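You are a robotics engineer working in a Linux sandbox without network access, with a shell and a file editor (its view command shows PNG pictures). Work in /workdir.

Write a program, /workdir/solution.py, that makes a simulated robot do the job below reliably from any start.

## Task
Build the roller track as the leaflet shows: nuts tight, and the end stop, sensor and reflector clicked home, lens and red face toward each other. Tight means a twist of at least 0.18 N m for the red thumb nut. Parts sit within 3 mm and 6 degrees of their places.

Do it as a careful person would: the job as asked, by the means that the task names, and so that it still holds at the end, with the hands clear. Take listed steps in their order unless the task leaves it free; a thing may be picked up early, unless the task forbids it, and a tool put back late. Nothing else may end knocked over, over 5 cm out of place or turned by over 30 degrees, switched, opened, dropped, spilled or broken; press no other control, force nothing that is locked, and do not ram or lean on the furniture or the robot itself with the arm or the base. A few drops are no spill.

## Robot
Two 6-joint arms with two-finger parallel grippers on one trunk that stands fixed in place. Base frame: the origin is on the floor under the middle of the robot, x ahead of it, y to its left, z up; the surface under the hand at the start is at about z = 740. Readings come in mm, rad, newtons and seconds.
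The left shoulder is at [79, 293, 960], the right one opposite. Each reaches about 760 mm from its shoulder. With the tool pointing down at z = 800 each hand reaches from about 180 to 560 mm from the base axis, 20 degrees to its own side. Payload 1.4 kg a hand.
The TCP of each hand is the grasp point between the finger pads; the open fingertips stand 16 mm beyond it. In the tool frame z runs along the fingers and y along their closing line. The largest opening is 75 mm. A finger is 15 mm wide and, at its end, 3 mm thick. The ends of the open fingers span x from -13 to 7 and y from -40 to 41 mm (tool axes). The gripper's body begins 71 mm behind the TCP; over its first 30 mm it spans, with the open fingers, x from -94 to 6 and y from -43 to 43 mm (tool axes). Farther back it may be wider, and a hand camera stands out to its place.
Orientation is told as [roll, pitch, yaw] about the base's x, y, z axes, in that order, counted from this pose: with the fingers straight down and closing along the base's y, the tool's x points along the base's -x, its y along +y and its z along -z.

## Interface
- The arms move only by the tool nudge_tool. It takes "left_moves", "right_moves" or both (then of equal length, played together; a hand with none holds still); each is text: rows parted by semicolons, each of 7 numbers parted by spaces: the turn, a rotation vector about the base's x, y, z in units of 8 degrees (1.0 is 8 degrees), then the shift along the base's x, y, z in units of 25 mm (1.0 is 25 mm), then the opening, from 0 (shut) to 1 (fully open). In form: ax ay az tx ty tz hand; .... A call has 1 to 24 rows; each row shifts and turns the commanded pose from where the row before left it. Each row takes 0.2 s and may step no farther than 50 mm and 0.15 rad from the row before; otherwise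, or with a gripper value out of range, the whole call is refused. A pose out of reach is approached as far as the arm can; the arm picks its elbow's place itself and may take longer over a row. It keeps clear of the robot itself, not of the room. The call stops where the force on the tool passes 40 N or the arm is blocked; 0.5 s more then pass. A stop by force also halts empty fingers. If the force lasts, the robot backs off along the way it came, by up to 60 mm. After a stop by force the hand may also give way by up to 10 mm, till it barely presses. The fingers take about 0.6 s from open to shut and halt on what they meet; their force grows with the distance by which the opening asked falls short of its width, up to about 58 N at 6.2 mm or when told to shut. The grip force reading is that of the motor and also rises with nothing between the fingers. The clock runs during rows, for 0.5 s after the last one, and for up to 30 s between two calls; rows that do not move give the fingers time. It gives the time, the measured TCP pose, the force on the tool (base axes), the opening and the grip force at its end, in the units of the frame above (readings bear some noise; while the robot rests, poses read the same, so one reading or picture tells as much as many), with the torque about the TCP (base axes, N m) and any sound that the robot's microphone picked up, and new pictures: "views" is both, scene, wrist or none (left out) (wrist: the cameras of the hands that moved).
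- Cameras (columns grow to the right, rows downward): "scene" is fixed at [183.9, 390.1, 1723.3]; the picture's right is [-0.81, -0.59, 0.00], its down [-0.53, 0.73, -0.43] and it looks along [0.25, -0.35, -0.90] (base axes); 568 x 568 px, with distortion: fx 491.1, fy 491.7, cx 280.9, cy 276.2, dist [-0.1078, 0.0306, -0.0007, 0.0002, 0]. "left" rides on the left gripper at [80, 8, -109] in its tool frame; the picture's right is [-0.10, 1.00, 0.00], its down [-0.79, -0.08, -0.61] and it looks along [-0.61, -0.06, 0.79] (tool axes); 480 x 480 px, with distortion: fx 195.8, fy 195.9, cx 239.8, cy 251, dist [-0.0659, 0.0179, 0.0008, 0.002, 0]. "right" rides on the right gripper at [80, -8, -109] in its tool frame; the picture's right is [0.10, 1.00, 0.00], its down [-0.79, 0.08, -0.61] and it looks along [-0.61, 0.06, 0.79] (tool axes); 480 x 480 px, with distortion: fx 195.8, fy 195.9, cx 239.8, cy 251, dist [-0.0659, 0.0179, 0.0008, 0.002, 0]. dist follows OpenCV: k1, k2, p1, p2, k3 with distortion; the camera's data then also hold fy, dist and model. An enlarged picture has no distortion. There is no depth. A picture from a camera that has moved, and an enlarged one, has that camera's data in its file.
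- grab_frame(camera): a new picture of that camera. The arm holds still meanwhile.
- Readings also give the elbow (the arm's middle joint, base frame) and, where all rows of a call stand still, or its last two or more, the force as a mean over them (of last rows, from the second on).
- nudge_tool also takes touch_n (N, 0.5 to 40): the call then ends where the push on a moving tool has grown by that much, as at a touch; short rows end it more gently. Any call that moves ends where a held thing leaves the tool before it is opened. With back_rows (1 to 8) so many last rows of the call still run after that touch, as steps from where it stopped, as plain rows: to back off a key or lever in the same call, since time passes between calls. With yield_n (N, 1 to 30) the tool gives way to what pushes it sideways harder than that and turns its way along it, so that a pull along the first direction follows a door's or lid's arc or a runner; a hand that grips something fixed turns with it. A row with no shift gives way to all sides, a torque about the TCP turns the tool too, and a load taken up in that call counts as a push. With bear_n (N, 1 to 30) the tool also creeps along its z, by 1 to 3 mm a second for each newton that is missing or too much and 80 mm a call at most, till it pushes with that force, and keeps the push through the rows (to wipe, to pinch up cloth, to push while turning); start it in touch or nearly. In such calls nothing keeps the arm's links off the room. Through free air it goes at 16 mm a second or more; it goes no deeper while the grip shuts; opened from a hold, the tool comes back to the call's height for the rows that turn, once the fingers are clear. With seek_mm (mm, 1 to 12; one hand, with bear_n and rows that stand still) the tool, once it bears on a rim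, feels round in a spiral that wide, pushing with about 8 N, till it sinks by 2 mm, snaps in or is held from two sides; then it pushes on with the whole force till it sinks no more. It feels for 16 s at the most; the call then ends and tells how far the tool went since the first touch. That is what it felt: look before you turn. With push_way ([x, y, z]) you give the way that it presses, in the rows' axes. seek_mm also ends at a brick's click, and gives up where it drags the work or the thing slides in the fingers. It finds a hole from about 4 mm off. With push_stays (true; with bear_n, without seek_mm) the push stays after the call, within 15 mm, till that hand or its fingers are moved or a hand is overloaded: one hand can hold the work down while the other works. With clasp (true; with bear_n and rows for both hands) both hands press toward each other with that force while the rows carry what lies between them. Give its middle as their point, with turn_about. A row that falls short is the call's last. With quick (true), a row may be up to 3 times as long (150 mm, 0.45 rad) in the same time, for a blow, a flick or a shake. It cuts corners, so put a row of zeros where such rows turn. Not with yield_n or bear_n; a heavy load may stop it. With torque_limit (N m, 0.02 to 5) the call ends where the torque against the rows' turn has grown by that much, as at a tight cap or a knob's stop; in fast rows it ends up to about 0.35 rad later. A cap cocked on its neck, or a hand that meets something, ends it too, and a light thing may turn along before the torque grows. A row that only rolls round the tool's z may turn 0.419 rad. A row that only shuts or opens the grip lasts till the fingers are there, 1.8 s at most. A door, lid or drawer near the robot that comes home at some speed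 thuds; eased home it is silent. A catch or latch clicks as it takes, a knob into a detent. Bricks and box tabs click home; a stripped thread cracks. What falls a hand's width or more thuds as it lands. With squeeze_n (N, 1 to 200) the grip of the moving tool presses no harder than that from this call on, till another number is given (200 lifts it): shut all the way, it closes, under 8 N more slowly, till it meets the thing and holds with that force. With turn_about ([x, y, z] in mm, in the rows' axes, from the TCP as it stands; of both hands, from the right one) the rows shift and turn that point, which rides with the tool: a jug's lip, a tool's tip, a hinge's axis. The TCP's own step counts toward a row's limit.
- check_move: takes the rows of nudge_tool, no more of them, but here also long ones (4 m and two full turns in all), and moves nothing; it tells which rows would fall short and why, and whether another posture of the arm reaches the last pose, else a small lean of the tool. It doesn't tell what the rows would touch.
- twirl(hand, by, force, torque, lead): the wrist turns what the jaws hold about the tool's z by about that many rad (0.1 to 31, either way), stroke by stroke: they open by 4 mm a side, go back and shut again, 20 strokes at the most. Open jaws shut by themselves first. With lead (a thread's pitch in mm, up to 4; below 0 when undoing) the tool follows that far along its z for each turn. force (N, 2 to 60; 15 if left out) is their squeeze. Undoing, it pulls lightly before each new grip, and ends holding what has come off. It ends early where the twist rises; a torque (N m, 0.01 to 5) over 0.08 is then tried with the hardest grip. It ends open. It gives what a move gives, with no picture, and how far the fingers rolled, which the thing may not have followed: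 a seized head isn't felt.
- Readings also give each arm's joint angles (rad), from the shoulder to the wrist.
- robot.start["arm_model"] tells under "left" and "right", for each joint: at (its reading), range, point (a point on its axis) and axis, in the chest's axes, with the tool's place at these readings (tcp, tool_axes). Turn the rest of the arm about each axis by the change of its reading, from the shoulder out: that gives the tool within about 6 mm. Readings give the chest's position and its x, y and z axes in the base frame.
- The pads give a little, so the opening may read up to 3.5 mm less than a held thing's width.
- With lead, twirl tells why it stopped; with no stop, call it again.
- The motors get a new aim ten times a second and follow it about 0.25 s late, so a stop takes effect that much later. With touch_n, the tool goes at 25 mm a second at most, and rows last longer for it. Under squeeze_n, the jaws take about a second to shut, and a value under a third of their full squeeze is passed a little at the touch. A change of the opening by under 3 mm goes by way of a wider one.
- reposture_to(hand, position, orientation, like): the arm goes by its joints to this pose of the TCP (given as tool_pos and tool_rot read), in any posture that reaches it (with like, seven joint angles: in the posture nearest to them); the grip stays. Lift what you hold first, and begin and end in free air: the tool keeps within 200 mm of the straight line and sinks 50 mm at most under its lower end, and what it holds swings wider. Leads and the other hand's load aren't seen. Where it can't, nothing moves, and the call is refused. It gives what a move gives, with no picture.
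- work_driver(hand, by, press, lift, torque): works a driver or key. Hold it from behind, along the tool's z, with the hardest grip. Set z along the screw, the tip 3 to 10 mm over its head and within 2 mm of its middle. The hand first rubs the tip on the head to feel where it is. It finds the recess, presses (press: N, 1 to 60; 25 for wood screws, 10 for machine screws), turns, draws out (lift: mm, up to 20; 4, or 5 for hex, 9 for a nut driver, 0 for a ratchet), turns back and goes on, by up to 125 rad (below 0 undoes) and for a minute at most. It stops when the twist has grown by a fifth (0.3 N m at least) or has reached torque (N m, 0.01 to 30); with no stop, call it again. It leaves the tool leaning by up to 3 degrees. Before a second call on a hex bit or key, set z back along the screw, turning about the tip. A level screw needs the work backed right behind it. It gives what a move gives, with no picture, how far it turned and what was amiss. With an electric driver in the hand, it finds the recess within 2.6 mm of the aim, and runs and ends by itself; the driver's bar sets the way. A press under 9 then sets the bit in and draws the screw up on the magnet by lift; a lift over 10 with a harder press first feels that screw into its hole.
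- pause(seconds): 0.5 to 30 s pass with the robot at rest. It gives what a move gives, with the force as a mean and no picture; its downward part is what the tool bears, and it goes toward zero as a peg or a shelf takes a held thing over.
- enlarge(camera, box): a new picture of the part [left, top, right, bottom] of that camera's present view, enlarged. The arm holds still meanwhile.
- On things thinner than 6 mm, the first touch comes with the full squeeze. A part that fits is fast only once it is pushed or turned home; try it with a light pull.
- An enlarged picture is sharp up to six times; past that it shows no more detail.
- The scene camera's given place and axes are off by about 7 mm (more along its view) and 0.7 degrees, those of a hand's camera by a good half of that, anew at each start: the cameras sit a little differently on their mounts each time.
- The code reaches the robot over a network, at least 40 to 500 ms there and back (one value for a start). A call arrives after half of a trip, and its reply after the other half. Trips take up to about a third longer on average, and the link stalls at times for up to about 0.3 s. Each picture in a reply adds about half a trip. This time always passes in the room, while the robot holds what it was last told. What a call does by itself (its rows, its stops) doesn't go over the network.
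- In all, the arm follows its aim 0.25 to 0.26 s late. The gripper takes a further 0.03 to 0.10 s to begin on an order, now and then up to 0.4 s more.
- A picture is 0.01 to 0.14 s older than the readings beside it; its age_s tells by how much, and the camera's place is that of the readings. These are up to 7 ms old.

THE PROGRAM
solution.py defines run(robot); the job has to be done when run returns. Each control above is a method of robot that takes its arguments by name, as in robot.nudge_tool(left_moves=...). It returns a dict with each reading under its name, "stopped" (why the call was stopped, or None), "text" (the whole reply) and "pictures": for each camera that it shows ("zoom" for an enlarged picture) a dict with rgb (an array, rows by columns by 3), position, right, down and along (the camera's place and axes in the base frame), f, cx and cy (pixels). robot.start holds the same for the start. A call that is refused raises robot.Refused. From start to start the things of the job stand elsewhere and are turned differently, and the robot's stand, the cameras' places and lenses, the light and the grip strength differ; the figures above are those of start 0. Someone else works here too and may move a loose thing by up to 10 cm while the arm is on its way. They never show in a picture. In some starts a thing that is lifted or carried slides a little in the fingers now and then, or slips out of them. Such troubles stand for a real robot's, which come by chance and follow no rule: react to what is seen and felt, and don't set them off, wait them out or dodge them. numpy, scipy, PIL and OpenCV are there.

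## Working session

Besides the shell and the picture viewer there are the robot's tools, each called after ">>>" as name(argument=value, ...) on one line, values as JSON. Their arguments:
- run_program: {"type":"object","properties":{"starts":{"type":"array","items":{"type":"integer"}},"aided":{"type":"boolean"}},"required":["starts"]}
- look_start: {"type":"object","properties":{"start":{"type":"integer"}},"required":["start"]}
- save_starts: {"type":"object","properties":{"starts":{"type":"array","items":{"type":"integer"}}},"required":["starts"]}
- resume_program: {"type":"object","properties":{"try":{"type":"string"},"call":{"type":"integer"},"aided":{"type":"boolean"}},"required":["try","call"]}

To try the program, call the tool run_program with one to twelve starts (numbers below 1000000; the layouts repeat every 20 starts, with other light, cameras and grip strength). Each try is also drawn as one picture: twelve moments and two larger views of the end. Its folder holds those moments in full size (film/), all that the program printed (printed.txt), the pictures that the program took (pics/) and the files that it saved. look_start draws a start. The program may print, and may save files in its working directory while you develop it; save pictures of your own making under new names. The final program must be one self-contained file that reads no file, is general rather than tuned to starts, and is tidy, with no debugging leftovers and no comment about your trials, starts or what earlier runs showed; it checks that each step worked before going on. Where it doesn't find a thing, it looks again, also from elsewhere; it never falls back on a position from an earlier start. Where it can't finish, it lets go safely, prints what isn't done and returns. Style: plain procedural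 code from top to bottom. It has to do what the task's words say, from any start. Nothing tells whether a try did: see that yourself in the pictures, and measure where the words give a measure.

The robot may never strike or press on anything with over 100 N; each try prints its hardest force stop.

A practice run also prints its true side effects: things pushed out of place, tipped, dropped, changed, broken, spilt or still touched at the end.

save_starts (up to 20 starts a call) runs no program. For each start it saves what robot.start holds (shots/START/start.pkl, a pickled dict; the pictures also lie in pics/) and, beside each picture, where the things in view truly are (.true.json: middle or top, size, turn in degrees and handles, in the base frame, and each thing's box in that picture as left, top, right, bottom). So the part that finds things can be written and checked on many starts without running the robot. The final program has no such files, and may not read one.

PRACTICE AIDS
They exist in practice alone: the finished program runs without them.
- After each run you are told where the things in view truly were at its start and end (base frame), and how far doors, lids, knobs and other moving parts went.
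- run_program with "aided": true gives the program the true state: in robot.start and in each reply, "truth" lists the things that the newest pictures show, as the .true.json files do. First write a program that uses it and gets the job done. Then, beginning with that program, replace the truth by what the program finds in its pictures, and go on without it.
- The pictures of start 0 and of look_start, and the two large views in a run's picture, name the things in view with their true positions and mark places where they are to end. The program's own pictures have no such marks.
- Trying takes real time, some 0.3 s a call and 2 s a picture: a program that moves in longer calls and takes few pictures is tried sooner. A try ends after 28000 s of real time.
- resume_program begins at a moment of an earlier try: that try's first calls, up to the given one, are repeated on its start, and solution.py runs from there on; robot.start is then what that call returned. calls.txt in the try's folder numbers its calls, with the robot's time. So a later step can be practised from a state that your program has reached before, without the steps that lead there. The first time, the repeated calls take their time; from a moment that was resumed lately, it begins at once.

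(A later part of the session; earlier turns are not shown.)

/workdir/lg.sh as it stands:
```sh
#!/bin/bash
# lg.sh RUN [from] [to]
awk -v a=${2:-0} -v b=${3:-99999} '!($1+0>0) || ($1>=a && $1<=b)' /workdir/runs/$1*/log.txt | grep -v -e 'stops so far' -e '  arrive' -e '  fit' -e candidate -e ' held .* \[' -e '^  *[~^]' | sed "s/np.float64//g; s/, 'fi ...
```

>>> run_program(starts=[112,113,114,115,116,117,118,119,120,121,122,123])

```text
start 112: the program ran to its end; ended at 2246 s after 1172 calls; force stops 0; side effects: none; picture: runs/037_start112/film.png
truly, at the start (base frame, mm): notched rail middle [695.0, 317.0, 757.0], turned -84.0 degrees; guide strip middle [686.0, -400.0, 746.0], turned -96.0 degrees; notched rail middle [567.0, 362.0, 757.0], turned -67.0 degrees; guide strip middle [532.0, -354.0, 746.0], turned 90.0 degrees; steel roller middle [409.0, 347.0, 760.0], turned -86.0 degrees; steel roller middle [404.0, 419.0, 760.0], turned -86.0 degrees; steel roller middle [418.0, 204.0, 760.0], turned -86.0 degrees; steel roller middle [411.0, 311.0, 760.0], turned -86.0 degrees; orange roller middle [416.0, 240.0, 760.0], turned -86.0 degrees; steel roller middle [414.0, 276.0, 760.0], turned -86.0 degrees; orange roller middle [406.0, 383.0, 760.0], turned -86.0 degrees; red thumb nut middle [609.0, -364.0, 747.0], turned -118.0 degrees; red thumb nut middle [348.0, -204.0, 747.0], turned 105.0 degrees; red thumb nut middle [335.0, -493.0, 747.0], turned 119.0 degrees; red thumb nut middle [343.0, -371.0, 747.0], turned 56.0 degrees; end stop middle [437.0, -405.0, 776.0], turned -92.0 degrees
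truly, at the end (base frame, mm): notched rail middle [382.0, -29.0, 769.0], turned -90.0 degrees; guide strip middle [384.0, -31.0, 792.0], turned 90.0 degrees; notched rail middle [506.0, -29.0, 769.0], turned -90.0 degrees; guide strip middle [506.0, -31.0, 792.0], turned -90.0 degrees; steel roller middle [444.0, 35.0, 779.0], turned -90.0 degrees; steel roller middle [444.0, 66.0, 779.0], turned -90.0 degrees; steel roller middle [444.0, -93.0, 779.0], turned -90.0 degrees; steel roller middle [444.0, 3.0, 779.0], turned -90.0 degrees; orange roller middle [444.0, -125.0, 779.0], turned -90.0 degrees; steel roller middle [444.0, -29.0, 779.0], turned -90.0 degrees; orange roller middle [444.0, -61.0, 779.0], turned -90.0 degrees; red thumb nut middle [383.0, -155.0, 805.0], turned -84.0 degrees; red thumb nut middle [507.0, 95.0, 805.0], turned 33.0 degrees; red thumb nut middle [507.0, -155.0, 805.0], turned 152.0 degrees; red thumb nut middle [383.0, 95.0, 805.0], turned -18.0 degrees; end stop middle [445.0, -186.0, 782.0], turned -90.0 degrees
real 3164 s sim 2246 cpu 164 troubles 1

start 113: the program ran to its end; ended at 1648 s after 1052 calls; force stops 0; side effects: none; picture: runs/037_start113/film.png
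truly, at the start (base frame, mm): notched rail middle [618.0, 384.0, 757.0], turned -90.0 degrees; guide strip middle [589.0, -340.0, 746.0], turned -94.0 degrees; notched rail middle [722.0, 426.0, 757.0], turned 111.0 degrees; guide strip middle [687.0, -327.0, 746.0], turned 74.0 degrees; steel roller middle [453.0, 423.0, 760.0], turned -86.0 degrees; steel roller middle [447.0, 494.0, 760.0], turned -86.0 degrees; steel roller middle [464.0, 280.0, 760.0], turned -86.0 degrees; steel roller middle [455.0, 387.0, 760.0], turned -86.0 degrees; orange roller middle [461.0, 315.0, 760.0], turned -86.0 degrees; steel roller middle [458.0, 352.0, 760.0], turned -86.0 degrees; orange roller middle [450.0, 458.0, 760.0], turned -86.0 degrees; red thumb nut middle [519.0, -198.0, 747.0], turned 84.0 degrees; red thumb nut middle [518.0, -466.0, 747.0], turned -155.0 degrees; red thumb nut middle [539.0, -323.0, 747.0], turned 17.0 degrees; red thumb nut middle [353.0, -88.0, 747.0], turned -74.0 degrees; end stop middle [431.0, -372.0, 776.0], turned -89.0 degrees
truly, at the end (base frame, mm): notched rail middle [520.0, 22.0, 769.0], turned 91.0 degrees; guide strip middle [520.0, 22.0, 792.0], turned 91.0 degrees; notched rail middle [395.0, 21.0, 769.0], turned -89.0 degrees; guide strip middle [395.0, 19.0, 792.0], turned 91.0 degrees; steel roller middle [456.0, 86.0, 779.0], turned -89.0 degrees; steel roller middle [454.0, 118.0, 779.0], turned -89.0 degrees; steel roller middle [456.0, -42.0, 779.0], turned -89.0 degrees; steel roller middle [454.0, 54.0, 779.0], turned -89.0 degrees; orange roller middle [457.0, -74.0, 779.0], turned -89.0 degrees; steel roller middle [455.0, 22.0, 779.0], turned -89.0 degrees; orange roller middle [457.0, -10.0, 779.0], turned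 -89.0 degrees; red thumb nut middle [394.0, 145.0, 805.0], turned 140.0 degrees; red thumb nut middle [397.0, -105.0, 805.0], turned 47.0 degrees; red thumb nut middle [521.0, -103.0, 805.0], turned -21.0 degrees; red thumb nut middle [518.0, 147.0, 805.0], turned 27.0 degrees; end stop middle [460.0, -135.0, 782.0], turned -89.0 degrees
real 2597 s sim 1648 cpu 149 troubles 0

start 114: the program ran to its end; ended at 1879 s after 1235 calls; force stops 0; side effects: none; picture: runs/037_start114/film.png
truly, at the start (base frame, mm): notched rail middle [584.0, 423.0, 757.0], turned -87.0 degrees; guide strip middle [617.0, -273.0, 746.0], turned -93.0 degrees; notched rail middle [685.0, 432.0, 757.0], turned -87.0 degrees; guide strip middle [742.0, -335.0, 746.0], turned 107.0 degrees; steel roller middle [403.0, 436.0, 760.0], turned -73.0 degrees; steel roller middle [382.0, 504.0, 760.0], turned -73.0 degrees; steel roller middle [445.0, 299.0, 760.0], turned -73.0 degrees; steel roller middle [414.0, 401.0, 760.0], turned -73.0 degrees; orange roller middle [435.0, 332.0, 760.0], turned -73.0 degrees; steel roller middle [424.0, 368.0, 760.0], turned -73.0 degrees; orange roller middle [392.0, 470.0, 760.0], turned -73.0 degrees; red thumb nut middle [348.0, 135.0, 747.0], turned -95.0 degrees; red thumb nut middle [541.0, -416.0, 747.0], turned 9.0 degrees; red thumb nut middle [364.0, -143.0, 747.0], turned 30.0 degrees; red thumb nut middle [553.0, -168.0, 747.0], turned 144.0 degrees; end stop middle [439.0, -308.0, 776.0], turned -94.0 degrees
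truly, at the end (base frame, mm): notched rail middle [494.0, 70.0, 769.0], turned 90.0 degrees; guide strip middle [495.0, 69.0, 792.0], turned -90.0 degrees; notched rail middle [370.0, 70.0, 769.0], turned 90.0 degrees; guide strip middle [371.0, 69.0, 792.0], turned -90.0 degrees; steel roller middle [432.0, 134.0, 779.0], turned -90.0 degrees; steel roller middle [432.0, 166.0, 779.0], turned -90.0 degrees; steel roller middle [431.0, 7.0, 779.0], turned -90.0 degrees; steel roller middle [431.0, 103.0, 779.0], turned -90.0 degrees; orange roller middle [432.0, -25.0, 779.0], turned -90.0 degrees; steel roller middle [431.0, 70.0, 779.0], turned -90.0 degrees; orange roller middle [432.0, 39.0, 779.0], turned -90.0 degrees; red thumb nut middle [495.0, 195.0, 805.0], turned -25.0 degrees; red thumb nut middle [371.0, -56.0, 805.0], turned -180.0 degrees; red thumb nut middle [371.0, 194.0, 805.0], turned 92.0 degrees; red thumb nut middle [495.0, -55.0, 805.0], turned 83.0 degrees; end stop middle [433.0, -86.0, 782.0], turned -90.0 degrees
real 2983 s sim 1879 cpu 169 troubles 0

start 115: the program ran to its end; ended at 1801 s after 1140 calls; force stops 0; side effects: none; picture: runs/037_start115/film.png
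truly, at the start (base frame, mm): notched rail middle [605.0, 261.0, 757.0], turned -93.0 degrees; guide strip middle [696.0, -251.0, 746.0], turned 78.0 degrees; notched rail middle [661.0, 302.0, 757.0], turned 89.0 degrees; guide strip middle [599.0, -422.0, 746.0], turned 77.0 degrees; steel roller middle [435.0, 313.0, 760.0], turned -83.0 degrees; steel roller middle [426.0, 384.0, 760.0], turned -83.0 degrees; steel roller middle [453.0, 171.0, 760.0], turned -83.0 degrees; steel roller middle [440.0, 277.0, 760.0], turned -83.0 degrees; orange roller middle [449.0, 205.0, 760.0], turned -83.0 degrees; steel roller middle [444.0, 242.0, 760.0], turned -83.0 degrees; orange roller middle [431.0, 348.0, 760.0], turned -83.0 degrees; red thumb nut middle [353.0, -82.0, 747.0], turned -156.0 degrees; red thumb nut middle [489.0, -463.0, 747.0], turned 1.0 degrees; red thumb nut middle [367.0, -519.0, 747.0], turned -124.0 degrees; red thumb nut middle [462.0, -519.0, 747.0], turned -139.0 degrees; end stop middle [425.0, -455.0, 776.0], turned -90.0 degrees
truly, at the end (base frame, mm): notched rail middle [493.0, -79.0, 769.0], turned -91.0 degrees; guide strip middle [368.0, -77.0, 792.0], turned 89.0 degrees; notched rail middle [368.0, -77.0, 769.0], turned -91.0 degrees; guide strip middle [493.0, -80.0, 792.0], turned 89.0 degrees; steel roller middle [430.0, -14.0, 779.0], turned -91.0 degrees; steel roller middle [431.0, 18.0, 779.0], turned -91.0 degrees; steel roller middle [428.0, -141.0, 779.0], turned 89.0 degrees; steel roller middle [429.0, -46.0, 779.0], turned -91.0 degrees; orange roller middle [429.0, -174.0, 779.0], turned -91.0 degrees; steel roller middle [430.0, -78.0, 779.0], turned -91.0 degrees; orange roller middle [430.0, -110.0,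 779.0], turned -91.0 degrees; red thumb nut middle [495.0, 45.0, 805.0], turned -95.0 degrees; red thumb nut middle [491.0, -205.0, 805.0], turned -100.0 degrees; red thumb nut middle [371.0, 47.0, 805.0], turned 137.0 degrees; red thumb nut middle [367.0, -203.0, 805.0], turned 42.0 degrees; end stop middle [429.0, -235.0, 782.0], turned -91.0 degrees
real 2756 s sim 1801 cpu 157 troubles 0

start 116: the program ran to its end; ended at 1906 s after 1144 calls; force stops 0; side effects: none; picture: runs/037_start116/film.png
truly, at the start (base frame, mm): notched rail middle [559.0, 417.0, 757.0], turned 91.0 degrees; guide strip middle [570.0, -260.0, 746.0], turned -87.0 degrees; notched rail middle [628.0, 419.0, 757.0], turned -84.0 degrees; guide strip middle [706.0, -351.0, 746.0], turned -104.0 degrees; steel roller middle [430.0, 441.0, 760.0], turned -93.0 degrees; steel roller middle [433.0, 513.0, 760.0], turned -93.0 degrees; steel roller middle [423.0, 298.0, 760.0], turned -93.0 degrees; steel roller middle [428.0, 405.0, 760.0], turned -93.0 degrees; orange roller middle [425.0, 333.0, 760.0], turned -93.0 degrees; steel roller middle [427.0, 370.0, 760.0], turned -93.0 degrees; orange roller middle [431.0, 477.0, 760.0], turned -93.0 degrees; red thumb nut middle [491.0, -410.0, 747.0], turned 111.0 degrees; red thumb nut middle [505.0, -202.0, 747.0], turned 148.0 degrees; red thumb nut middle [348.0, -296.0, 747.0], turned 111.0 degrees; red thumb nut middle [507.0, -271.0, 747.0], turned -119.0 degrees; end stop middle [425.0, -305.0, 776.0], turned -90.0 degrees
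truly, at the end (base frame, mm): notched rail middle [483.0, 75.0, 769.0], turned 91.0 degrees; guide strip middle [483.0, 74.0, 792.0], turned -89.0 degrees; notched rail middle [359.0, 73.0, 769.0], turned 91.0 degrees; guide strip middle [361.0, 72.0, 792.0], turned -89.0 degrees; steel roller middle [420.0, 138.0, 779.0], turned -89.0 degrees; steel roller middle [422.0, 170.0, 779.0], turned -89.0 degrees; steel roller middle [422.0, 11.0, 779.0], turned -89.0 degrees; steel roller middle [421.0, 106.0, 779.0], turned -89.0 degrees; orange roller middle [422.0, -21.0, 779.0], turned -89.0 degrees; steel roller middle [422.0, 74.0, 779.0], turned -89.0 degrees; orange roller middle [422.0, 42.0, 779.0], turned -89.0 degrees; red thumb nut middle [486.0, -51.0, 805.0], turned 76.0 degrees; red thumb nut middle [482.0, 199.0, 805.0], turned -147.0 degrees; red thumb nut middle [358.0, 197.0, 805.0], turned 28.0 degrees; red thumb nut middle [362.0, -53.0, 805.0], turned 17.0 degrees; end stop middle [424.0, -83.0, 782.0], turned -89.0 degrees
real 3020 s sim 1906 cpu 156 troubles 0

start 117: the program ran to its end; ended at 2237 s after 1409 calls; force stops 0; side effects: none; picture: runs/037_start117/film.png
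truly, at the start (base frame, mm): notched rail middle [699.0, 224.0, 757.0], turned 91.0 degrees; guide strip middle [602.0, -412.0, 746.0], turned -94.0 degrees; notched rail middle [638.0, 265.0, 757.0], turned -89.0 degrees; guide strip middle [694.0, -427.0, 746.0], turned 72.0 degrees; steel roller middle [496.0, 305.0, 760.0], turned -114.0 degrees; steel roller middle [526.0, 371.0, 760.0], turned -114.0 degrees; steel roller middle [437.0, 174.0, 760.0], turned -114.0 degrees; steel roller middle [481.0, 272.0, 760.0], turned -114.0 degrees; orange roller middle [452.0, 206.0, 760.0], turned -114.0 degrees; steel roller middle [467.0, 240.0, 760.0], turned -114.0 degrees; orange roller middle [511.0, 338.0, 760.0], turned -114.0 degrees; red thumb nut middle [677.0, -95.0, 747.0], turned 167.0 degrees; red thumb nut middle [343.0, -83.0, 747.0], turned 88.0 degrees; red thumb nut middle [685.0, -212.0, 747.0], turned -94.0 degrees; red thumb nut middle [401.0, -540.0, 747.0], turned -11.0 degrees; end stop middle [512.0, -456.0, 776.0], turned -70.0 degrees
truly, at the end (base frame, mm): notched rail middle [366.0, -80.0, 769.0], turned 90.0 degrees; guide strip middle [490.0, -82.0, 792.0], turned 90.0 degrees; notched rail middle [490.0, -80.0, 769.0], turned -90.0 degrees; guide strip middle [366.0, -80.0, 792.0], turned 90.0 degrees; steel roller middle [426.0, -16.0, 779.0], turned -90.0 degrees; steel roller middle [427.0, 16.0, 779.0], turned -90.0 degrees; steel roller middle [426.0, -144.0, 779.0], turned 90.0 degrees; steel roller middle [426.0, -48.0, 779.0], turned -90.0 degrees; orange roller middle [427.0, -176.0, 779.0], turned -90.0 degrees; steel roller middle [426.0, -80.0, 779.0], turned -90.0 degrees; orange roller middle [427.0, -112.0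, 779.0], turned -90.0 degrees; red thumb nut middle [366.0, -206.0, 805.0], turned -60.0 degrees; red thumb nut middle [491.0, 44.0, 805.0], turned -56.0 degrees; red thumb nut middle [490.0, -206.0, 805.0], turned -127.0 degrees; red thumb nut middle [367.0, 44.0, 805.0], turned -174.0 degrees; end stop middle [428.0, -237.0, 782.0], turned 90.0 degrees
real 3135 s sim 2237 cpu 203 troubles 3

start 118: the program ran to its end; ended at 1898 s after 1088 calls; force stops 0; side effects: none; picture: runs/037_start118/film.png
truly, at the start (base frame, mm): notched rail middle [596.0, 385.0, 757.0], turned 96.0 degrees; guide strip middle [588.0, -319.0, 746.0], turned -86.0 degrees; notched rail middle [778.0, 452.0, 757.0], turned 128.0 degrees; guide strip middle [656.0, -322.0, 746.0], turned -89.0 degrees; steel roller middle [418.0, 399.0, 760.0], turned -69.0 degrees; steel roller middle [392.0, 466.0, 760.0], turned -69.0 degrees; steel roller middle [470.0, 265.0, 760.0], turned -69.0 degrees; steel roller middle [431.0, 365.0, 760.0], turned -69.0 degrees; orange roller middle [458.0, 298.0, 760.0], turned -69.0 degrees; steel roller middle [444.0, 333.0, 760.0], turned -69.0 degrees; orange roller middle [405.0, 433.0, 760.0], turned -69.0 degrees; red thumb nut middle [336.0, -358.0, 747.0], turned 83.0 degrees; red thumb nut middle [406.0, -473.0, 747.0], turned -48.0 degrees; red thumb nut middle [717.0, -410.0, 747.0], turned -131.0 degrees; red thumb nut middle [507.0, -446.0, 747.0], turned -27.0 degrees; end stop middle [421.0, -341.0, 776.0], turned -97.0 degrees
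truly, at the end (base frame, mm): notched rail middle [516.0, 21.0, 769.0], turned 90.0 degrees; guide strip middle [516.0, 19.0, 792.0], turned 90.0 degrees; notched rail middle [392.0, 21.0, 769.0], turned 90.0 degrees; guide strip middle [393.0, 19.0, 792.0], turned 90.0 degrees; steel roller middle [453.0, 85.0, 779.0], turned -90.0 degrees; steel roller middle [454.0, 117.0, 779.0], turned -90.0 degrees; steel roller middle [453.0, -43.0, 779.0], turned -90.0 degrees; steel roller middle [453.0, 53.0, 779.0], turned -90.0 degrees; orange roller middle [453.0, -75.0, 779.0], turned -90.0 degrees; steel roller middle [454.0, 21.0, 779.0], turned -90.0 degrees; orange roller middle [454.0, -11.0, 779.0], turned -90.0 degrees; red thumb nut middle [517.0, 145.0, 805.0], turned 56.0 degrees; red thumb nut middle [393.0, 145.0, 805.0], turned 61.0 degrees; red thumb nut middle [393.0, -105.0, 805.0], turned -131.0 degrees; red thumb nut middle [517.0, -105.0, 805.0], turned 161.0 degrees; end stop middle [455.0, -136.0, 782.0], turned -90.0 degrees
real 2973 s sim 1898 cpu 160 troubles 0

start 119: the program ran to its end; ended at 1702 s after 1119 calls; force stops 0; side effects: none; picture: runs/037_start119/film.png
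truly, at the start (base frame, mm): notched rail middle [576.0, 356.0, 757.0], turned -89.0 degrees; guide strip middle [345.0, -267.0, 746.0], turned 91.0 degrees; notched rail middle [641.0, 353.0, 757.0], turned -95.0 degrees; guide strip middle [513.0, -509.0, 746.0], turned 4.0 degrees; steel roller middle [441.0, 379.0, 760.0], turned -93.0 degrees; steel roller middle [444.0, 451.0, 760.0], turned -93.0 degrees; steel roller middle [434.0, 236.0, 760.0], turned -93.0 degrees; steel roller middle [439.0, 343.0, 760.0], turned -93.0 degrees; orange roller middle [435.0, 271.0, 760.0], turned -93.0 degrees; steel roller middle [437.0, 308.0, 760.0], turned -93.0 degrees; orange roller middle [443.0, 415.0, 760.0], turned -93.0 degrees; red thumb nut middle [332.0, -454.0, 747.0], turned 2.0 degrees; red thumb nut middle [645.0, -259.0, 747.0], turned 41.0 degrees; red thumb nut middle [692.0, -188.0, 747.0], turned -123.0 degrees; red thumb nut middle [591.0, -317.0, 747.0], turned 126.0 degrees; end stop middle [425.0, -387.0, 776.0], turned -97.0 degrees
truly, at the end (base frame, mm): notched rail middle [513.0, -28.0, 769.0], turned 90.0 degrees; guide strip middle [389.0, -30.0, 792.0], turned -90.0 degrees; notched rail middle [389.0, -28.0, 769.0], turned -90.0 degrees; guide strip middle [513.0, -30.0, 792.0], turned 90.0 degrees; steel roller middle [450.0, 36.0, 779.0], turned -90.0 degrees; steel roller middle [450.0, 68.0, 779.0], turned -90.0 degrees; steel roller middle [449.0, -92.0, 779.0], turned -90.0 degrees; steel roller middle [452.0, 4.0, 779.0], turned -90.0 degrees; orange roller middle [450.0, -124.0, 779.0], turned -90.0 degrees; steel roller middle [449.0, -28.0, 779.0], turned -90.0 degrees; orange roller middle [452.0, -60.0, 779.0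], turned -90.0 degrees; red thumb nut middle [513.0, 96.0, 805.0], turned -55.0 degrees; red thumb nut middle [513.0, -154.0, 805.0], turned 5.0 degrees; red thumb nut middle [389.0, -154.0, 805.0], turned -42.0 degrees; red thumb nut middle [389.0, 96.0, 805.0], turned 126.0 degrees; end stop middle [451.0, -185.0, 782.0], turned -90.0 degrees
real 2767 s sim 1702 cpu 174 troubles 1

start 120: the program ran to its end; ended at 1960 s after 1143 calls; force stops 0; side effects: none; picture: runs/037_start120/film.png
truly, at the start (base frame, mm): notched rail middle [576.0, 264.0, 757.0], turned 90.0 degrees; guide strip middle [585.0, -435.0, 746.0], turned -91.0 degrees; notched rail middle [690.0, 228.0, 757.0], turned -92.0 degrees; guide strip middle [633.0, -439.0, 746.0], turned -85.0 degrees; steel roller middle [447.0, 334.0, 760.0], turned -87.0 degrees; steel roller middle [443.0, 406.0, 760.0], turned -87.0 degrees; steel roller middle [453.0, 191.0, 760.0], turned -87.0 degrees; steel roller middle [448.0, 298.0, 760.0], turned -87.0 degrees; orange roller middle [451.0, 227.0, 760.0], turned -87.0 degrees; steel roller middle [450.0, 263.0, 760.0], turned -87.0 degrees; orange roller middle [445.0, 370.0, 760.0], turned -87.0 degrees; red thumb nut middle [714.0, -304.0, 747.0], turned -17.0 degrees; red thumb nut middle [729.0, -128.0, 747.0], turned 149.0 degrees; red thumb nut middle [324.0, -303.0, 747.0], turned 20.0 degrees; red thumb nut middle [429.0, -575.0, 747.0], turned -2.0 degrees; end stop middle [428.0, -454.0, 776.0], turned -89.0 degrees
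truly, at the end (base frame, mm): notched rail middle [491.0, -80.0, 769.0], turned 90.0 degrees; guide strip middle [492.0, -82.0, 792.0], turned 90.0 degrees; notched rail middle [367.0, -81.0, 769.0], turned -90.0 degrees; guide strip middle [367.0, -82.0, 792.0], turned 90.0 degrees; steel roller middle [427.0, -16.0, 779.0], turned -90.0 degrees; steel roller middle [428.0, 15.0, 779.0], turned -90.0 degrees; steel roller middle [427.0, -144.0, 779.0], turned 90.0 degrees; steel roller middle [428.0, -49.0, 779.0], turned -90.0 degrees; orange roller middle [428.0, -176.0, 779.0], turned -90.0 degrees; steel roller middle [427.0, -80.0, 779.0], turned -90.0 degrees; orange roller middle [430.0, -113.0, 779.0], turned -89.0 degrees; red thumb nut middle [492.0, -206.0, 805.0], turned -46.0 degrees; red thumb nut middle [368.0, -207.0, 805.0], turned -101.0 degrees; red thumb nut middle [491.0, 44.0, 805.0], turned 90.0 degrees; red thumb nut middle [367.0, 43.0, 805.0], turned -157.0 degrees; end stop middle [431.0, -238.0, 782.0], turned -90.0 degrees
real 2883 s sim 1960 cpu 153 troubles 0

start 121: the program ran to its end; ended at 2022 s after 1142 calls; force stops 0; side effects: none; picture: runs/037_start121/film.png
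truly, at the start (base frame, mm): notched rail middle [699.0, 367.0, 757.0], turned 83.0 degrees; guide strip middle [745.0, -322.0, 746.0], turned -96.0 degrees; notched rail middle [575.0, 439.0, 757.0], turned -64.0 degrees; guide strip middle [584.0, -351.0, 746.0], turned 94.0 degrees; steel roller middle [390.0, 458.0, 760.0], turned -89.0 degrees; steel roller middle [388.0, 530.0, 760.0], turned -89.0 degrees; steel roller middle [393.0, 315.0, 760.0], turned -89.0 degrees; steel roller middle [390.0, 422.0, 760.0], turned -89.0 degrees; orange roller middle [392.0, 350.0, 760.0], turned -89.0 degrees; steel roller middle [391.0, 387.0, 760.0], turned -89.0 degrees; orange roller middle [389.0, 494.0, 760.0], turned -89.0 degrees; red thumb nut middle [368.0, -212.0, 747.0], turned -75.0 degrees; red thumb nut middle [345.0, -321.0, 747.0], turned -101.0 degrees; red thumb nut middle [380.0, 31.0, 747.0], turned -146.0 degrees; red thumb nut middle [641.0, -171.0, 747.0], turned -104.0 degrees; end stop middle [470.0, -338.0, 776.0], turned -105.0 degrees
truly, at the end (base frame, mm): notched rail middle [388.0, 67.0, 769.0], turned -90.0 degrees; guide strip middle [388.0, 66.0, 792.0], turned -90.0 degrees; notched rail middle [512.0, 68.0, 769.0], turned -90.0 degrees; guide strip middle [513.0, 66.0, 792.0], turned -90.0 degrees; steel roller middle [450.0, 131.0, 779.0], turned -90.0 degrees; steel roller middle [450.0, 164.0, 779.0], turned -90.0 degrees; steel roller middle [449.0, 4.0, 779.0], turned -90.0 degrees; steel roller middle [450.0, 99.0, 779.0], turned -90.0 degrees; orange roller middle [451.0, -28.0, 779.0], turned -90.0 degrees; steel roller middle [450.0, 67.0, 779.0], turned -90.0 degrees; orange roller middle [449.0, 36.0, 779.0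], turned -90.0 degrees; red thumb nut middle [512.0, 192.0, 805.0], turned -116.0 degrees; red thumb nut middle [388.0, 192.0, 805.0], turned -156.0 degrees; red thumb nut middle [514.0, -58.0, 805.0], turned -111.0 degrees; red thumb nut middle [390.0, -58.0, 805.0], turned -102.0 degrees; end stop middle [452.0, -89.0, 782.0], turned -90.0 degrees
real 2899 s sim 2022 cpu 162 troubles 0

start 122: the program ran to its end; ended at 2293 s after 1252 calls; force stops 0; side effects: none; picture: runs/037_start122/film.png
truly, at the start (base frame, mm): notched rail middle [575.0, 289.0, 757.0], turned -88.0 degrees; guide strip middle [562.0, -432.0, 746.0], turned 89.0 degrees; notched rail middle [643.0, 306.0, 757.0], turned -87.0 degrees; guide strip middle [742.0, -462.0, 746.0], turned 64.0 degrees; steel roller middle [446.0, 310.0, 760.0], turned -98.0 degrees; steel roller middle [457.0, 381.0, 760.0], turned -98.0 degrees; steel roller middle [425.0, 169.0, 760.0], turned -98.0 degrees; steel roller middle [441.0, 275.0, 760.0], turned -98.0 degrees; orange roller middle [430.0, 203.0, 760.0], turned -98.0 degrees; steel roller middle [436.0, 240.0, 760.0], turned -98.0 degrees; orange roller middle [451.0, 346.0, 760.0], turned -98.0 degrees; red thumb nut middle [372.0, -554.0, 747.0], turned 15.0 degrees; red thumb nut middle [639.0, -332.0, 747.0], turned -146.0 degrees; red thumb nut middle [634.0, -509.0, 747.0], turned 100.0 degrees; red thumb nut middle [427.0, -522.0, 747.0], turned 79.0 degrees; end stop middle [429.0, -455.0, 776.0], turned -83.0 degrees
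truly, at the end (base frame, mm): notched rail middle [493.0, -76.0, 769.0], turned -89.0 degrees; guide strip middle [492.0, -77.0, 792.0], turned -90.0 degrees; notched rail middle [368.0, -77.0, 769.0], turned -90.0 degrees; guide strip middle [369.0, -79.0, 792.0], turned 90.0 degrees; steel roller middle [429.0, -12.0, 779.0], turned -90.0 degrees; steel roller middle [429.0, 19.0, 779.0], turned -89.0 degrees; steel roller middle [431.0, -140.0, 779.0], turned -90.0 degrees; steel roller middle [429.0, -45.0, 779.0], turned -89.0 degrees; orange roller middle [431.0, -173.0, 779.0], turned -90.0 degrees; steel roller middle [430.0, -76.0, 779.0], turned -90.0 degrees; orange roller middle [430.0, -108.0, 779.0], turned -90.0 degrees; red thumb nut middle [368.0, 47.0, 805.0], turned -146.0 degrees; red thumb nut middle [492.0, 48.0, 805.0], turned -140.0 degrees; red thumb nut middle [370.0, -203.0, 805.0], turned -121.0 degrees; red thumb nut middle [494.0, -202.0, 805.0], turned 103.0 degrees; end stop middle [432.0, -234.0, 782.0], turned -89.0 degrees
real 3286 s sim 2293 cpu 237 troubles 3

start 123: the program ran to its end; ended at 1859 s after 1222 calls; force stops 0; side effects: none; picture: runs/037_start123/film.png
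truly, at the start (base frame, mm): notched rail middle [620.0, 411.0, 757.0], turned -80.0 degrees; guide strip middle [614.0, -284.0, 746.0], turned -85.0 degrees; notched rail middle [732.0, 413.0, 757.0], turned -91.0 degrees; guide strip middle [689.0, -302.0, 746.0], turned -84.0 degrees; steel roller middle [470.0, 443.0, 760.0], turned -101.0 degrees; steel roller middle [483.0, 514.0, 760.0], turned -101.0 degrees; steel roller middle [444.0, 302.0, 760.0], turned -101.0 degrees; steel roller middle [463.0, 408.0, 760.0], turned -101.0 degrees; orange roller middle [450.0, 337.0, 760.0], turned -101.0 degrees; steel roller middle [457.0, 373.0, 760.0], turned -101.0 degrees; orange roller middle [477.0, 478.0, 760.0], turned -101.0 degrees; red thumb nut middle [405.0, -258.0, 747.0], turned 15.0 degrees; red thumb nut middle [417.0, -99.0, 747.0], turned -89.0 degrees; red thumb nut middle [549.0, -430.0, 747.0], turned 40.0 degrees; red thumb nut middle [543.0, -221.0, 747.0], turned -170.0 degrees; end stop middle [475.0, -305.0, 776.0], turned -90.0 degrees
truly, at the end (base frame, mm): notched rail middle [489.0, 77.0, 769.0], turned 91.0 degrees; guide strip middle [490.0, 75.0, 792.0], turned 91.0 degrees; notched rail middle [365.0, 74.0, 769.0], turned 91.0 degrees; guide strip middle [366.0, 73.0, 792.0], turned -89.0 degrees; steel roller middle [425.0, 139.0, 779.0], turned -89.0 degrees; steel roller middle [424.0, 171.0, 779.0], turned -89.0 degrees; steel roller middle [427.0, 12.0, 779.0], turned -89.0 degrees; steel roller middle [427.0, 108.0, 779.0], turned -89.0 degrees; orange roller middle [428.0, -20.0, 779.0], turned -89.0 degrees; steel roller middle [426.0, 75.0, 779.0], turned -89.0 degrees; orange roller middle [428.0, 44.0, 779.0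], turned -89.0 degrees; red thumb nut middle [492.0, -49.0, 805.0], turned -5.0 degrees; red thumb nut middle [363.0, 198.0, 805.0], turned 67.0 degrees; red thumb nut middle [368.0, -51.0, 805.0], turned -95.0 degrees; red thumb nut middle [487.0, 201.0, 805.0], turned -176.0 degrees; end stop middle [431.0, -81.0, 782.0], turned -89.0 degrees
real 2862 s sim 1859 cpu 173 troubles 0
```

```bash
cd /workdir && for s in 112 113 114 115 116 117 118 119 120 121 122 123; do echo "== $s"; grep -E "TROUBLE|REVIEW|DAZZLED|Given up|Not done|not clear|FITTED (stop|sensor|reflector)|home (stop|sensor|reflector)" runs/037_start$s/log.txt | cut -c1-170; done
```

```text
== 112
1037 1995.7 home stop 6 [[0.3, 0.21, 0.31], [0.21, 0.21, 0.4]] [2.7, 1.4, 9.4] True
1041 2002.6 FITTED stop True [[0.37, 0.09, 0.31], [0.31, 0.09, 0.46]]
1069 2052.3 home sensor 6 [[-8.31, 0.29, 2.52]] [-2.5, -2.2, 5.1] True
1073 2059.5 FITTED sensor True [[0.23, 0.15, 0.42]]
1109 2119.7 home reflector 6 [[0.4, -0.09, -1.06]] [2.9, 1.1, 3.7] False
1112 2122.8 home reflector 10 [[0.27, -0.14, -1.27]] [6.3, 3.9, 9.1] False
1115 2125.8 home reflector 15 [[0.24, -0.06, -0.89]] [-1.7, -0.2, 12.0] False
1118 2129.1 home reflector 20 [[-0.12, -0.05, -0.28]] [5.0, 1.5, 18.2] False
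1118 2129.1 TROUBLE the reflector does not click 
1145 2172.3 home reflector 6 [[0.81, -0.08, -0.82]] [6.8, 3.6, 5.0] True
1149 2179.9 FITTED reflector True [[-0.37, -0.1, -0.47]]
1157 2204.5 REVIEW stop [True, True, True]
1164 2223.0 REVIEW sensor [True, True, True]
1171 2240.9 REVIEW reflector [True, True, True]
== 113
 957 1478.2 home stop 6 [[0.32, 0.14, 0.1], [0.35, 0.14, 0.15]] [0.3, -1.0, 6.2] True
 961 1483.1 FITTED stop True [[-0.92, 0.47, -1.56], [-0.53, 0.47, -1.36]]
 991 1530.5 home sensor 6 [[-0.03, 0.02, 0.24]] [-0.1, -0.8, 6.6] True
 995 1535.7 FITTED sensor True [[0.11, -0.08, 0.37]]
1025 1580.2 home reflector 6 [[0.27, -0.28, -0.27]] [5.6, 2.8, 7.7] True
1029 1585.9 FITTED reflector True [[-0.13, -0.3, -0.17]]
1037 1609.7 REVIEW stop [True, True, True]
1044 1627.3 REVIEW sensor [True, True, True]
1051 1644.8 REVIEW reflector [True, True, True]
== 114
1126 1696.6 home stop 6 [[0.42, 0.1, 0.32], [0.33, 0.1, 0.41]] [-5.9, -3.2, 5.9] True
1130 1701.9 FITTED stop True [[-0.69, 0.42, -1.41], [-0.51, 0.42, -1.15]]
1167 1756.7 home sensor 6 [[-0.1, 0.15, 0.05]] [3.2, 3.8, 8.1] True
1171 1762.4 FITTED sensor True [[0.09, 0.09, 0.25]]
1208 1815.0 home reflector 6 [[0.41, -0.14, -0.43]] [5.2, 3.7, 5.1] True
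1212 1820.0 FITTED reflector True [[-0.12, 0.07, -0.1]]
1220 1839.9 REVIEW stop [None, True, True]
1227 1856.0 REVIEW sensor [True, True, True]
1234 1874.3 REVIEW reflector [True, True, True]
== 115
1041 1628.6 home stop 6 [[-0.06, 0.35, 0.42], [-0.06, 0.35, 0.48]] [2.0, -0.7, 8.0] True
1045 1633.7 FITTED stop True [[0.39, 0.2, 0.22], [0.35, 0.2, 0.28]]
1069 1670.1 home sensor 6 [[0.21, 0.08, 0.16]] [-0.8, -1.5, 7.8] True
1073 1675.2 FITTED sensor True [[0.19, 0.18, 0.44]]
1092 1711.0 DAZZLED [False, False, None, False, None]
1111 1729.0 home reflector 6 [[0.64, 0.07, -0.81]] [2.0, 0.0, 7.6] True
1115 1735.1 FITTED reflector True [[-0.09, -0.07, -0.33]]
1124 1759.2 REVIEW stop [True, True, True]
1131 1773.6 REVIEW sensor [True, True, True]
1139 1797.3 REVIEW reflector [True, True, True]
== 116
1049 1732.4 home stop 6 [[0.27, 0.14, 0.49], [0.46, 0.14, 0.4]] [2.3, -0.4, 6.8] True
1053 1738.2 FITTED stop True [[0.34, 0.06, 0.31], [0.34, 0.06, 0.43]]
1080 1781.9 home sensor 6 [[-0.22, 0.26, 0.36]] [-4.3, -2.5, 5.8] True
1084 1787.8 FITTED sensor True [[0.08, 0.19, 0.23]]
1116 1838.8 home reflector 6 [[0.71, -0.62, -0.43]] [6.4, 4.6, 5.9] True
1120 1844.3 FITTED reflector True [[-0.15, -0.57, -0.33]]
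1128 1866.1 REVIEW stop [None, True, True]
1136 1885.3 REVIEW sensor [True, True, True]
1143 1901.4 REVIEW reflector [True, True, True]
== 117
 214  308.5 TROUBLE the rail 2 does not go in 
 613  874.8 TROUBLE the fingers missed the strip 1 
 702 1046.3 TROUBLE the strip 2 had moved 
1306 2063.9 home stop 6 [[0.03, 0.29, -1.39], [0.03, 0.29, -1.35]] [1.4, 0.5, 4.1] True
1310 2069.1 FITTED stop True [[-0.52, 0.4, -1.31], [-0.56, 0.4, -1.15]]
1340 2112.6 home sensor 6 [[0.28, -0.1, 0.03]] [3.2, 0.4, 9.2] True
1344 2118.0 FITTED sensor True [[0.11, -0.06, 0.36]]
1381 2171.9 home reflector 6 [[-0.38, 0.02, -0.62]] [1.1, -1.0, 7.4] True
1385 2177.4 FITTED reflector True [[-0.23, 0.07, -0.28]]
1394 2200.5 REVIEW stop [None, True, True]
1400 2212.7 REVIEW sensor [True, True, True]
1408 2232.9 REVIEW reflector [True, True, True]
== 118
 990 1716.9 home stop 6 [[0.31, 0.04, 0.01], [0.33, 0.04, -0.05]] [0.0, 0.2, 7.2] True
 994 1723.3 FITTED stop True [[0.16, 0.07, 0.05], [0.15, 0.07, 0.08]]
1025 1773.0 home sensor 6 [[0.06, -0.05, 0.34]] [2.8, 2.2, 6.7] True
1029 1779.5 FITTED sensor True [[0.13, -0.01, 0.38]]
1061 1833.5 home reflector 6 [[0.27, -0.13, -0.28]] [4.1, 3.6, 9.4] True
1065 1839.7 FITTED reflector True [[-0.15, -0.09, -0.22]]
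1073 1861.9 REVIEW stop [True, True, True]
1080 1876.0 REVIEW sensor [True, True, True]
1087 1893.0 REVIEW reflector [True, True, True]
== 119
 445  615.7 TROUBLE the strip 1 had moved 
1023 1547.4 home stop 6 [[0.44, 0.19, 0.22], [0.27, 0.19, 0.23]] [6.2, 1.9, 5.7] True
1027 1553.2 FITTED stop True [[-0.88, 0.59, -1.7], [-0.61, 0.59, -1.45]]
1051 1585.7 home sensor 6 [[-0.4, 0.2, 0.14]] [-2.3, -0.7, 8.5] True
1055 1590.5 FITTED sensor True [[0.09, -0.16, 0.19]]
1092 1637.6 home reflector 6 [[-0.11, -0.28, -0.28]] [5.5, 2.1, 3.0] True
1096 1642.4 FITTED reflector True [[-0.18, -0.38, -0.3]]
1103 1662.6 REVIEW stop [True, True, True]
1110 1679.8 REVIEW sensor [True, True, True]
1118 1697.0 REVIEW reflector [None, True, True]
== 120
1040 1765.5 home stop 6 [[-0.21, 1.28, -1.35], [-0.26, 1.28, -1.08]] [-0.3, -0.4, 6.2] True
1044 1771.5 FITTED stop True [[-0.53, 1.44, -1.3], [-0.44, 1.44, -1.1]]
1078 1824.6 home sensor 6 [[-0.08, 0.8, -0.23]] [2.4, 0.3, 3.0] True
1082 1830.8 FITTED sensor True [[-0.14, 0.13, -0.19]]
1115 1886.4 home reflector 6 [[-0.06, -0.1, -0.27]] [9.7, 3.2, 6.3] True
1119 1892.9 FITTED reflector True [[-0.07, -0.06, -0.1]]
1127 1918.2 REVIEW stop [True, True, True]
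1134 1936.7 REVIEW sensor [True, True, True]
1142 1955.7 REVIEW reflector [True, True, True]
== 121
1042 1837.3 home stop 6 [[0.27, 0.29, 0.29], [0.31, 0.29, 0.33]] [5.8, 3.9, 4.7] True
1046 1843.5 FITTED stop True [[-0.48, 0.67, -1.09], [-0.24, 0.67, -0.8]]
1080 1896.1 home sensor 6 [[0.05, 0.06, 0.36]] [-4.5, -4.1, 5.1] True
1084 1902.7 FITTED sensor True [[0.29, -0.07, 0.59]]
1115 1956.9 home reflector 6 [[0.04, 0.54, -0.18]] [6.7, 5.5, 5.3] True
1119 1963.4 FITTED reflector True [[-0.04, 0.01, 0.03]]
1127 1983.7 REVIEW stop [None, True, True]
1134 2000.9 REVIEW sensor [True, True, True]
1141 2017.8 REVIEW reflector [True, True, True]
== 122
 140  244.1 TROUBLE the arm did not get there: stopped in row 9 (left hand): the held thing left the tool; the commanded pose is now the measured one 
 570 1021.3 TROUBLE the arm did not get there: stopped in row 7 (right hand): the arm was blocked (hand on something outside); the commanded pose is now the measured one 
 998 1820.7 TROUBLE the nut 4 had moved 
1147 2105.4 home stop 6 [[0.3, 0.2, 0.28], [0.34, 0.2, 0.34]] [-4.1, -0.1, 5.9] True
1151 2111.6 FITTED stop True [[0.32, 0.07, 0.22], [0.29, 0.07, 0.23]]
1187 2162.0 home sensor 6 [[0.07, -0.0, 0.12]] [0.6, -0.7, 7.4] True
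1191 2168.4 FITTED sensor True [[0.1, -0.03, 0.33]]
1224 2222.8 home reflector 6 [[0.28, -0.29, -0.37]] [5.6, 2.2, 6.5] True
1228 2229.1 FITTED reflector True [[-0.48, -0.29, -0.69]]
1236 2251.8 REVIEW stop [True, True, True]
1243 2268.8 REVIEW sensor [True, True, True]
1251 2288.6 REVIEW reflector [True, True, True]
== 123
1096 1662.3 home stop 6 [[-0.12, 0.2, 0.82], [-0.24, 0.2, 0.77]] [-1.4, 0.1, 4.5] True
1100 1667.3 FITTED stop True [[-0.73, 0.37, -1.17], [-0.51, 0.37, -1.05]]
1147 1739.5 home sensor 6 [[-0.1, 0.02, 0.26]] [-1.1, -0.6, 6.7] True
1152 1744.7 FITTED sensor True [[0.07, -0.28, 0.0]]
1195 1798.5 home reflector 6 [[0.4, -0.52, -0.47]] [3.0, 3.2, 4.6] True
1199 1804.0 FITTED reflector True [[-0.22, -0.46, -0.39]]
1206 1821.4 REVIEW stop [None, True, True]
1214 1839.4 REVIEW sensor [True, True, True]
1221 1855.1 REVIEW reflector [True, True, True]
```

View /workdir/runs/037_start112/film.png

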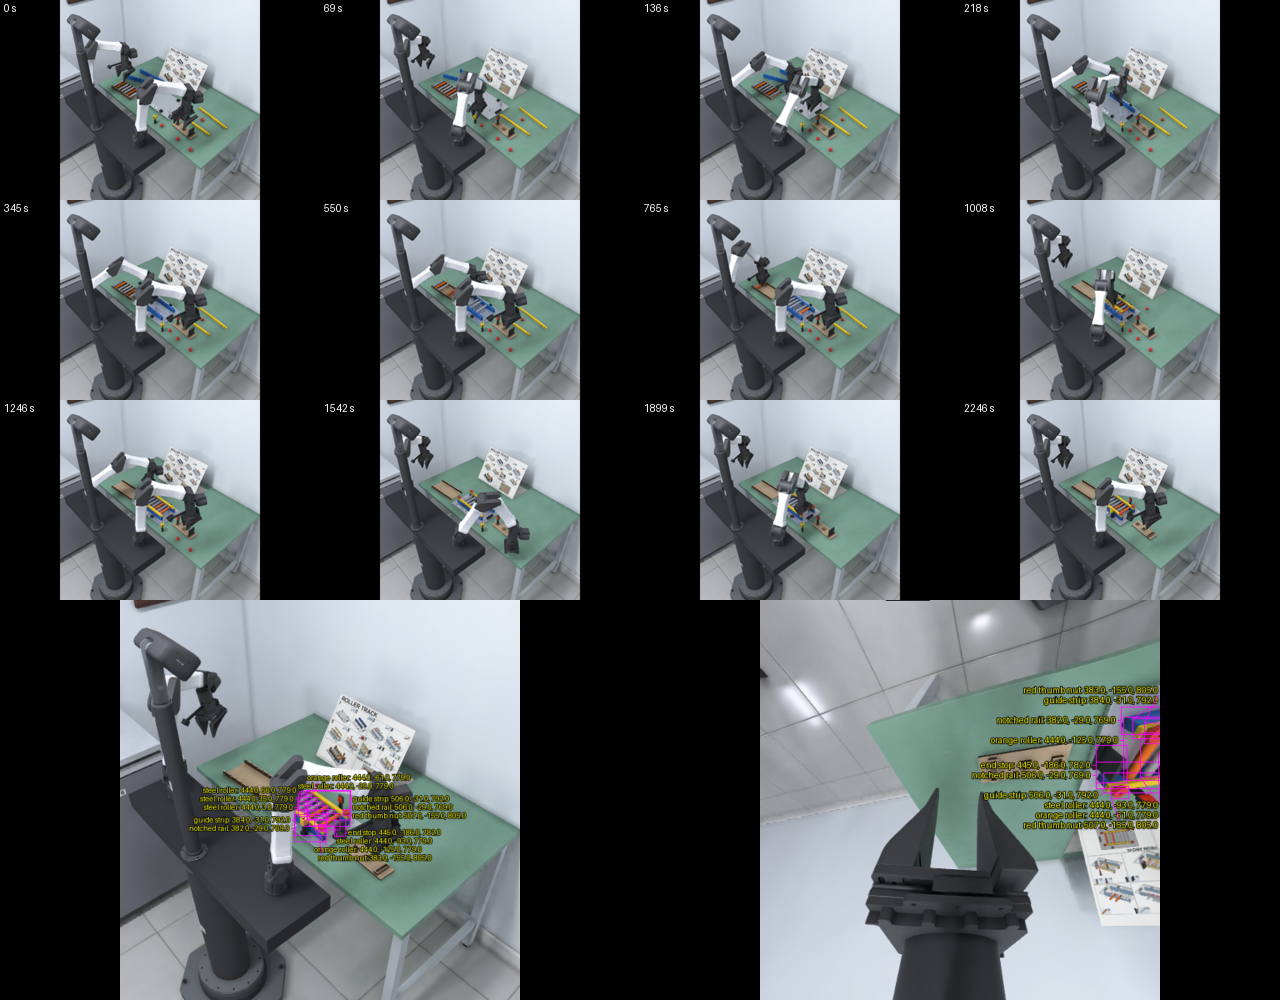

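```bash
cd /workdir && cat dev/pic.py; ls runs/037_start112/pics | tail -12; W=200 ./lg.sh 037_start112 1050 1150 | head -120
```

```text
# pic.py RUN OUT call...  : montage of the raw pictures taken at these calls
import sys,glob,os,cv2,numpy as np
run=glob.glob('/workdir/runs/'+sys.argv[1])[0]
calls=[(int(l.split()[0]),l.split()[3]) for l in open(run+'/calls.txt') if len(l.split())>3]
c=[n for n,k in calls if k in('grab_frame','enlarge')]
p=[f for f in sorted(glob.glob(run+'/pics/*.png'),key=lambda f:int(os.path.basename(f).split('_')[0])) if not os.path.basename(f).startswith('000')]
m=dict(zip(c[-len(p):],p)); ims=[]
S=int(os.environ.get('S',480))
for a in sys.argv[3:]:
    if a.startswith('ov'): im=cv2.imread(f'{run}/ov/{int(a[2:]):04d}.jpg')
    else: k=min(m,key=lambda k:abs(k-int(a))); a=str(k); im=cv2.imread(m[k])
    im=cv2.resize(im,(S,S),interpolation=cv2.INTER_AREA if im.shape[0]>S else cv2.INTER_CUBIC); cv2.putText(im,a,(4,16),0,0.55,(0,0,255),2); ims.append(im)
n=int(os.environ.get('C',3)); n=min(n,len(ims))
while len(ims)%n: ims.append(ims[0]*0)
cv2.imwrite(sys.argv[2],np.vstack([np.hstack(ims[i:i+n]) for i in range(0,len(ims),n)]))
983_right.json
983_right.png
984_zoom.json
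984_zoom.png
986_right.json
986_right.png
987_zoom.json
987_zoom.png
991_zoom.json
991_zoom.png
995_right.json
995_right.png
1054 2031.4 lookout left [341.28, 107.05, 933.87] [0.0, 0.88, 0.47]
1057 2038.3 CHECKPOINT sensor held resume at 1055
1060 2041.7 line sensor 16.5 [[1.69, 1.13, 0.73]]
1063 2044.8 line sensor 16.5 [[0.32, -0.44, -0.87]]
1066 2049.0 pressed sensor [[-0.12, -0.48, 2.62]] 0
1067 2052.3 CALL nudge_tool {right_moves: 3} -> None | heard: snap [heard]
1069 2052.3 home sensor 6 [[-8.31, 0.29, 2.52]] [-2.5, -2.2, 5.1] True
1073 2059.5 FITTED sensor True [[0.23, 0.15, 0.42]]
1073 2059.5 CHECKPOINT sensor fitted resume at 1072
1077 2068.5 facing reflector [1.05, 1.03, 0.2, 0.1, 0.12, 0.04, 0.16, 0.15, 0.27, 0.3, 0.24, 0.2]
1077 2068.5 take right reflector {pitch: 20, width: 22.8, opening: 36.8, loose: 36.8} [436.19, -268.94, 745.64] 0.02
1085 2085.2 miss reflector [0.75, -0.27, 1.09, 0.01, 0.0, 0.01]
1086 2086.7 width reflector 22.9
1092 2097.1 lookout left [529.21, 77.87, 891.79] [0.0, 0.93, 0.37]
1095 2103.9 CHECKPOINT reflector held resume at 1093
1099 2108.7 line reflector 16.5 [[-0.48, -2.25, -0.64]]
1103 2113.1 line reflector 16.5 [[0.73, -0.47, -1.94]]
1106 2116.8 pressed reflector [[0.39, -0.34, 0.92]] 0
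1109 2119.7 home reflector 6 [[0.4, -0.09, -1.06]] [2.9, 1.1, 3.7] False
1112 2122.8 home reflector 10 [[0.27, -0.14, -1.27]] [6.3, 3.9, 9.1] False
1115 2125.8 home reflector 15 [[0.24, -0.06, -0.89]] [-1.7, -0.2, 12.0] False
1118 2129.1 home reflector 20 [[-0.12, -0.05, -0.28]] [5.0, 1.5, 18.2] False
1118 2129.1 TROUBLE the reflector does not click 
1120 2134.7 CALL nudge_tool {right_moves: 7} -> None | heard: pop [heard]
1124 2141.5 lookout left [528.59, 78.39, 891.86] [0.0, 0.93, 0.37]
1127 2148.3 CHECKPOINT reflector held resume at 1125
1131 2153.2 line reflector 16.5 [[-1.1, -0.87, 1.02]]
1135 2157.9 line reflector 16.5 [[-0.01, -0.49, 1.31]]
1138 2161.9 pressed reflector [[0.12, -3.44, 11.67]] 0
1139 2167.4 rubbed reflector [[-1.18, -0.35, 8.56]] 4
1142 2168.9 pressed reflector [[0.68, -0.52, 3.97]] 4
1143 2172.3 CALL nudge_tool {right_moves: 4} -> None | heard: snap [heard]
1145 2172.3 home reflector 6 [[0.81, -0.08, -0.82]] [6.8, 3.6, 5.0] True
1149 2179.9 FITTED reflector True [[-0.37, -0.1, -0.47]]
1149 2179.9 CHECKPOINT reflector fitted resume at 1148
```

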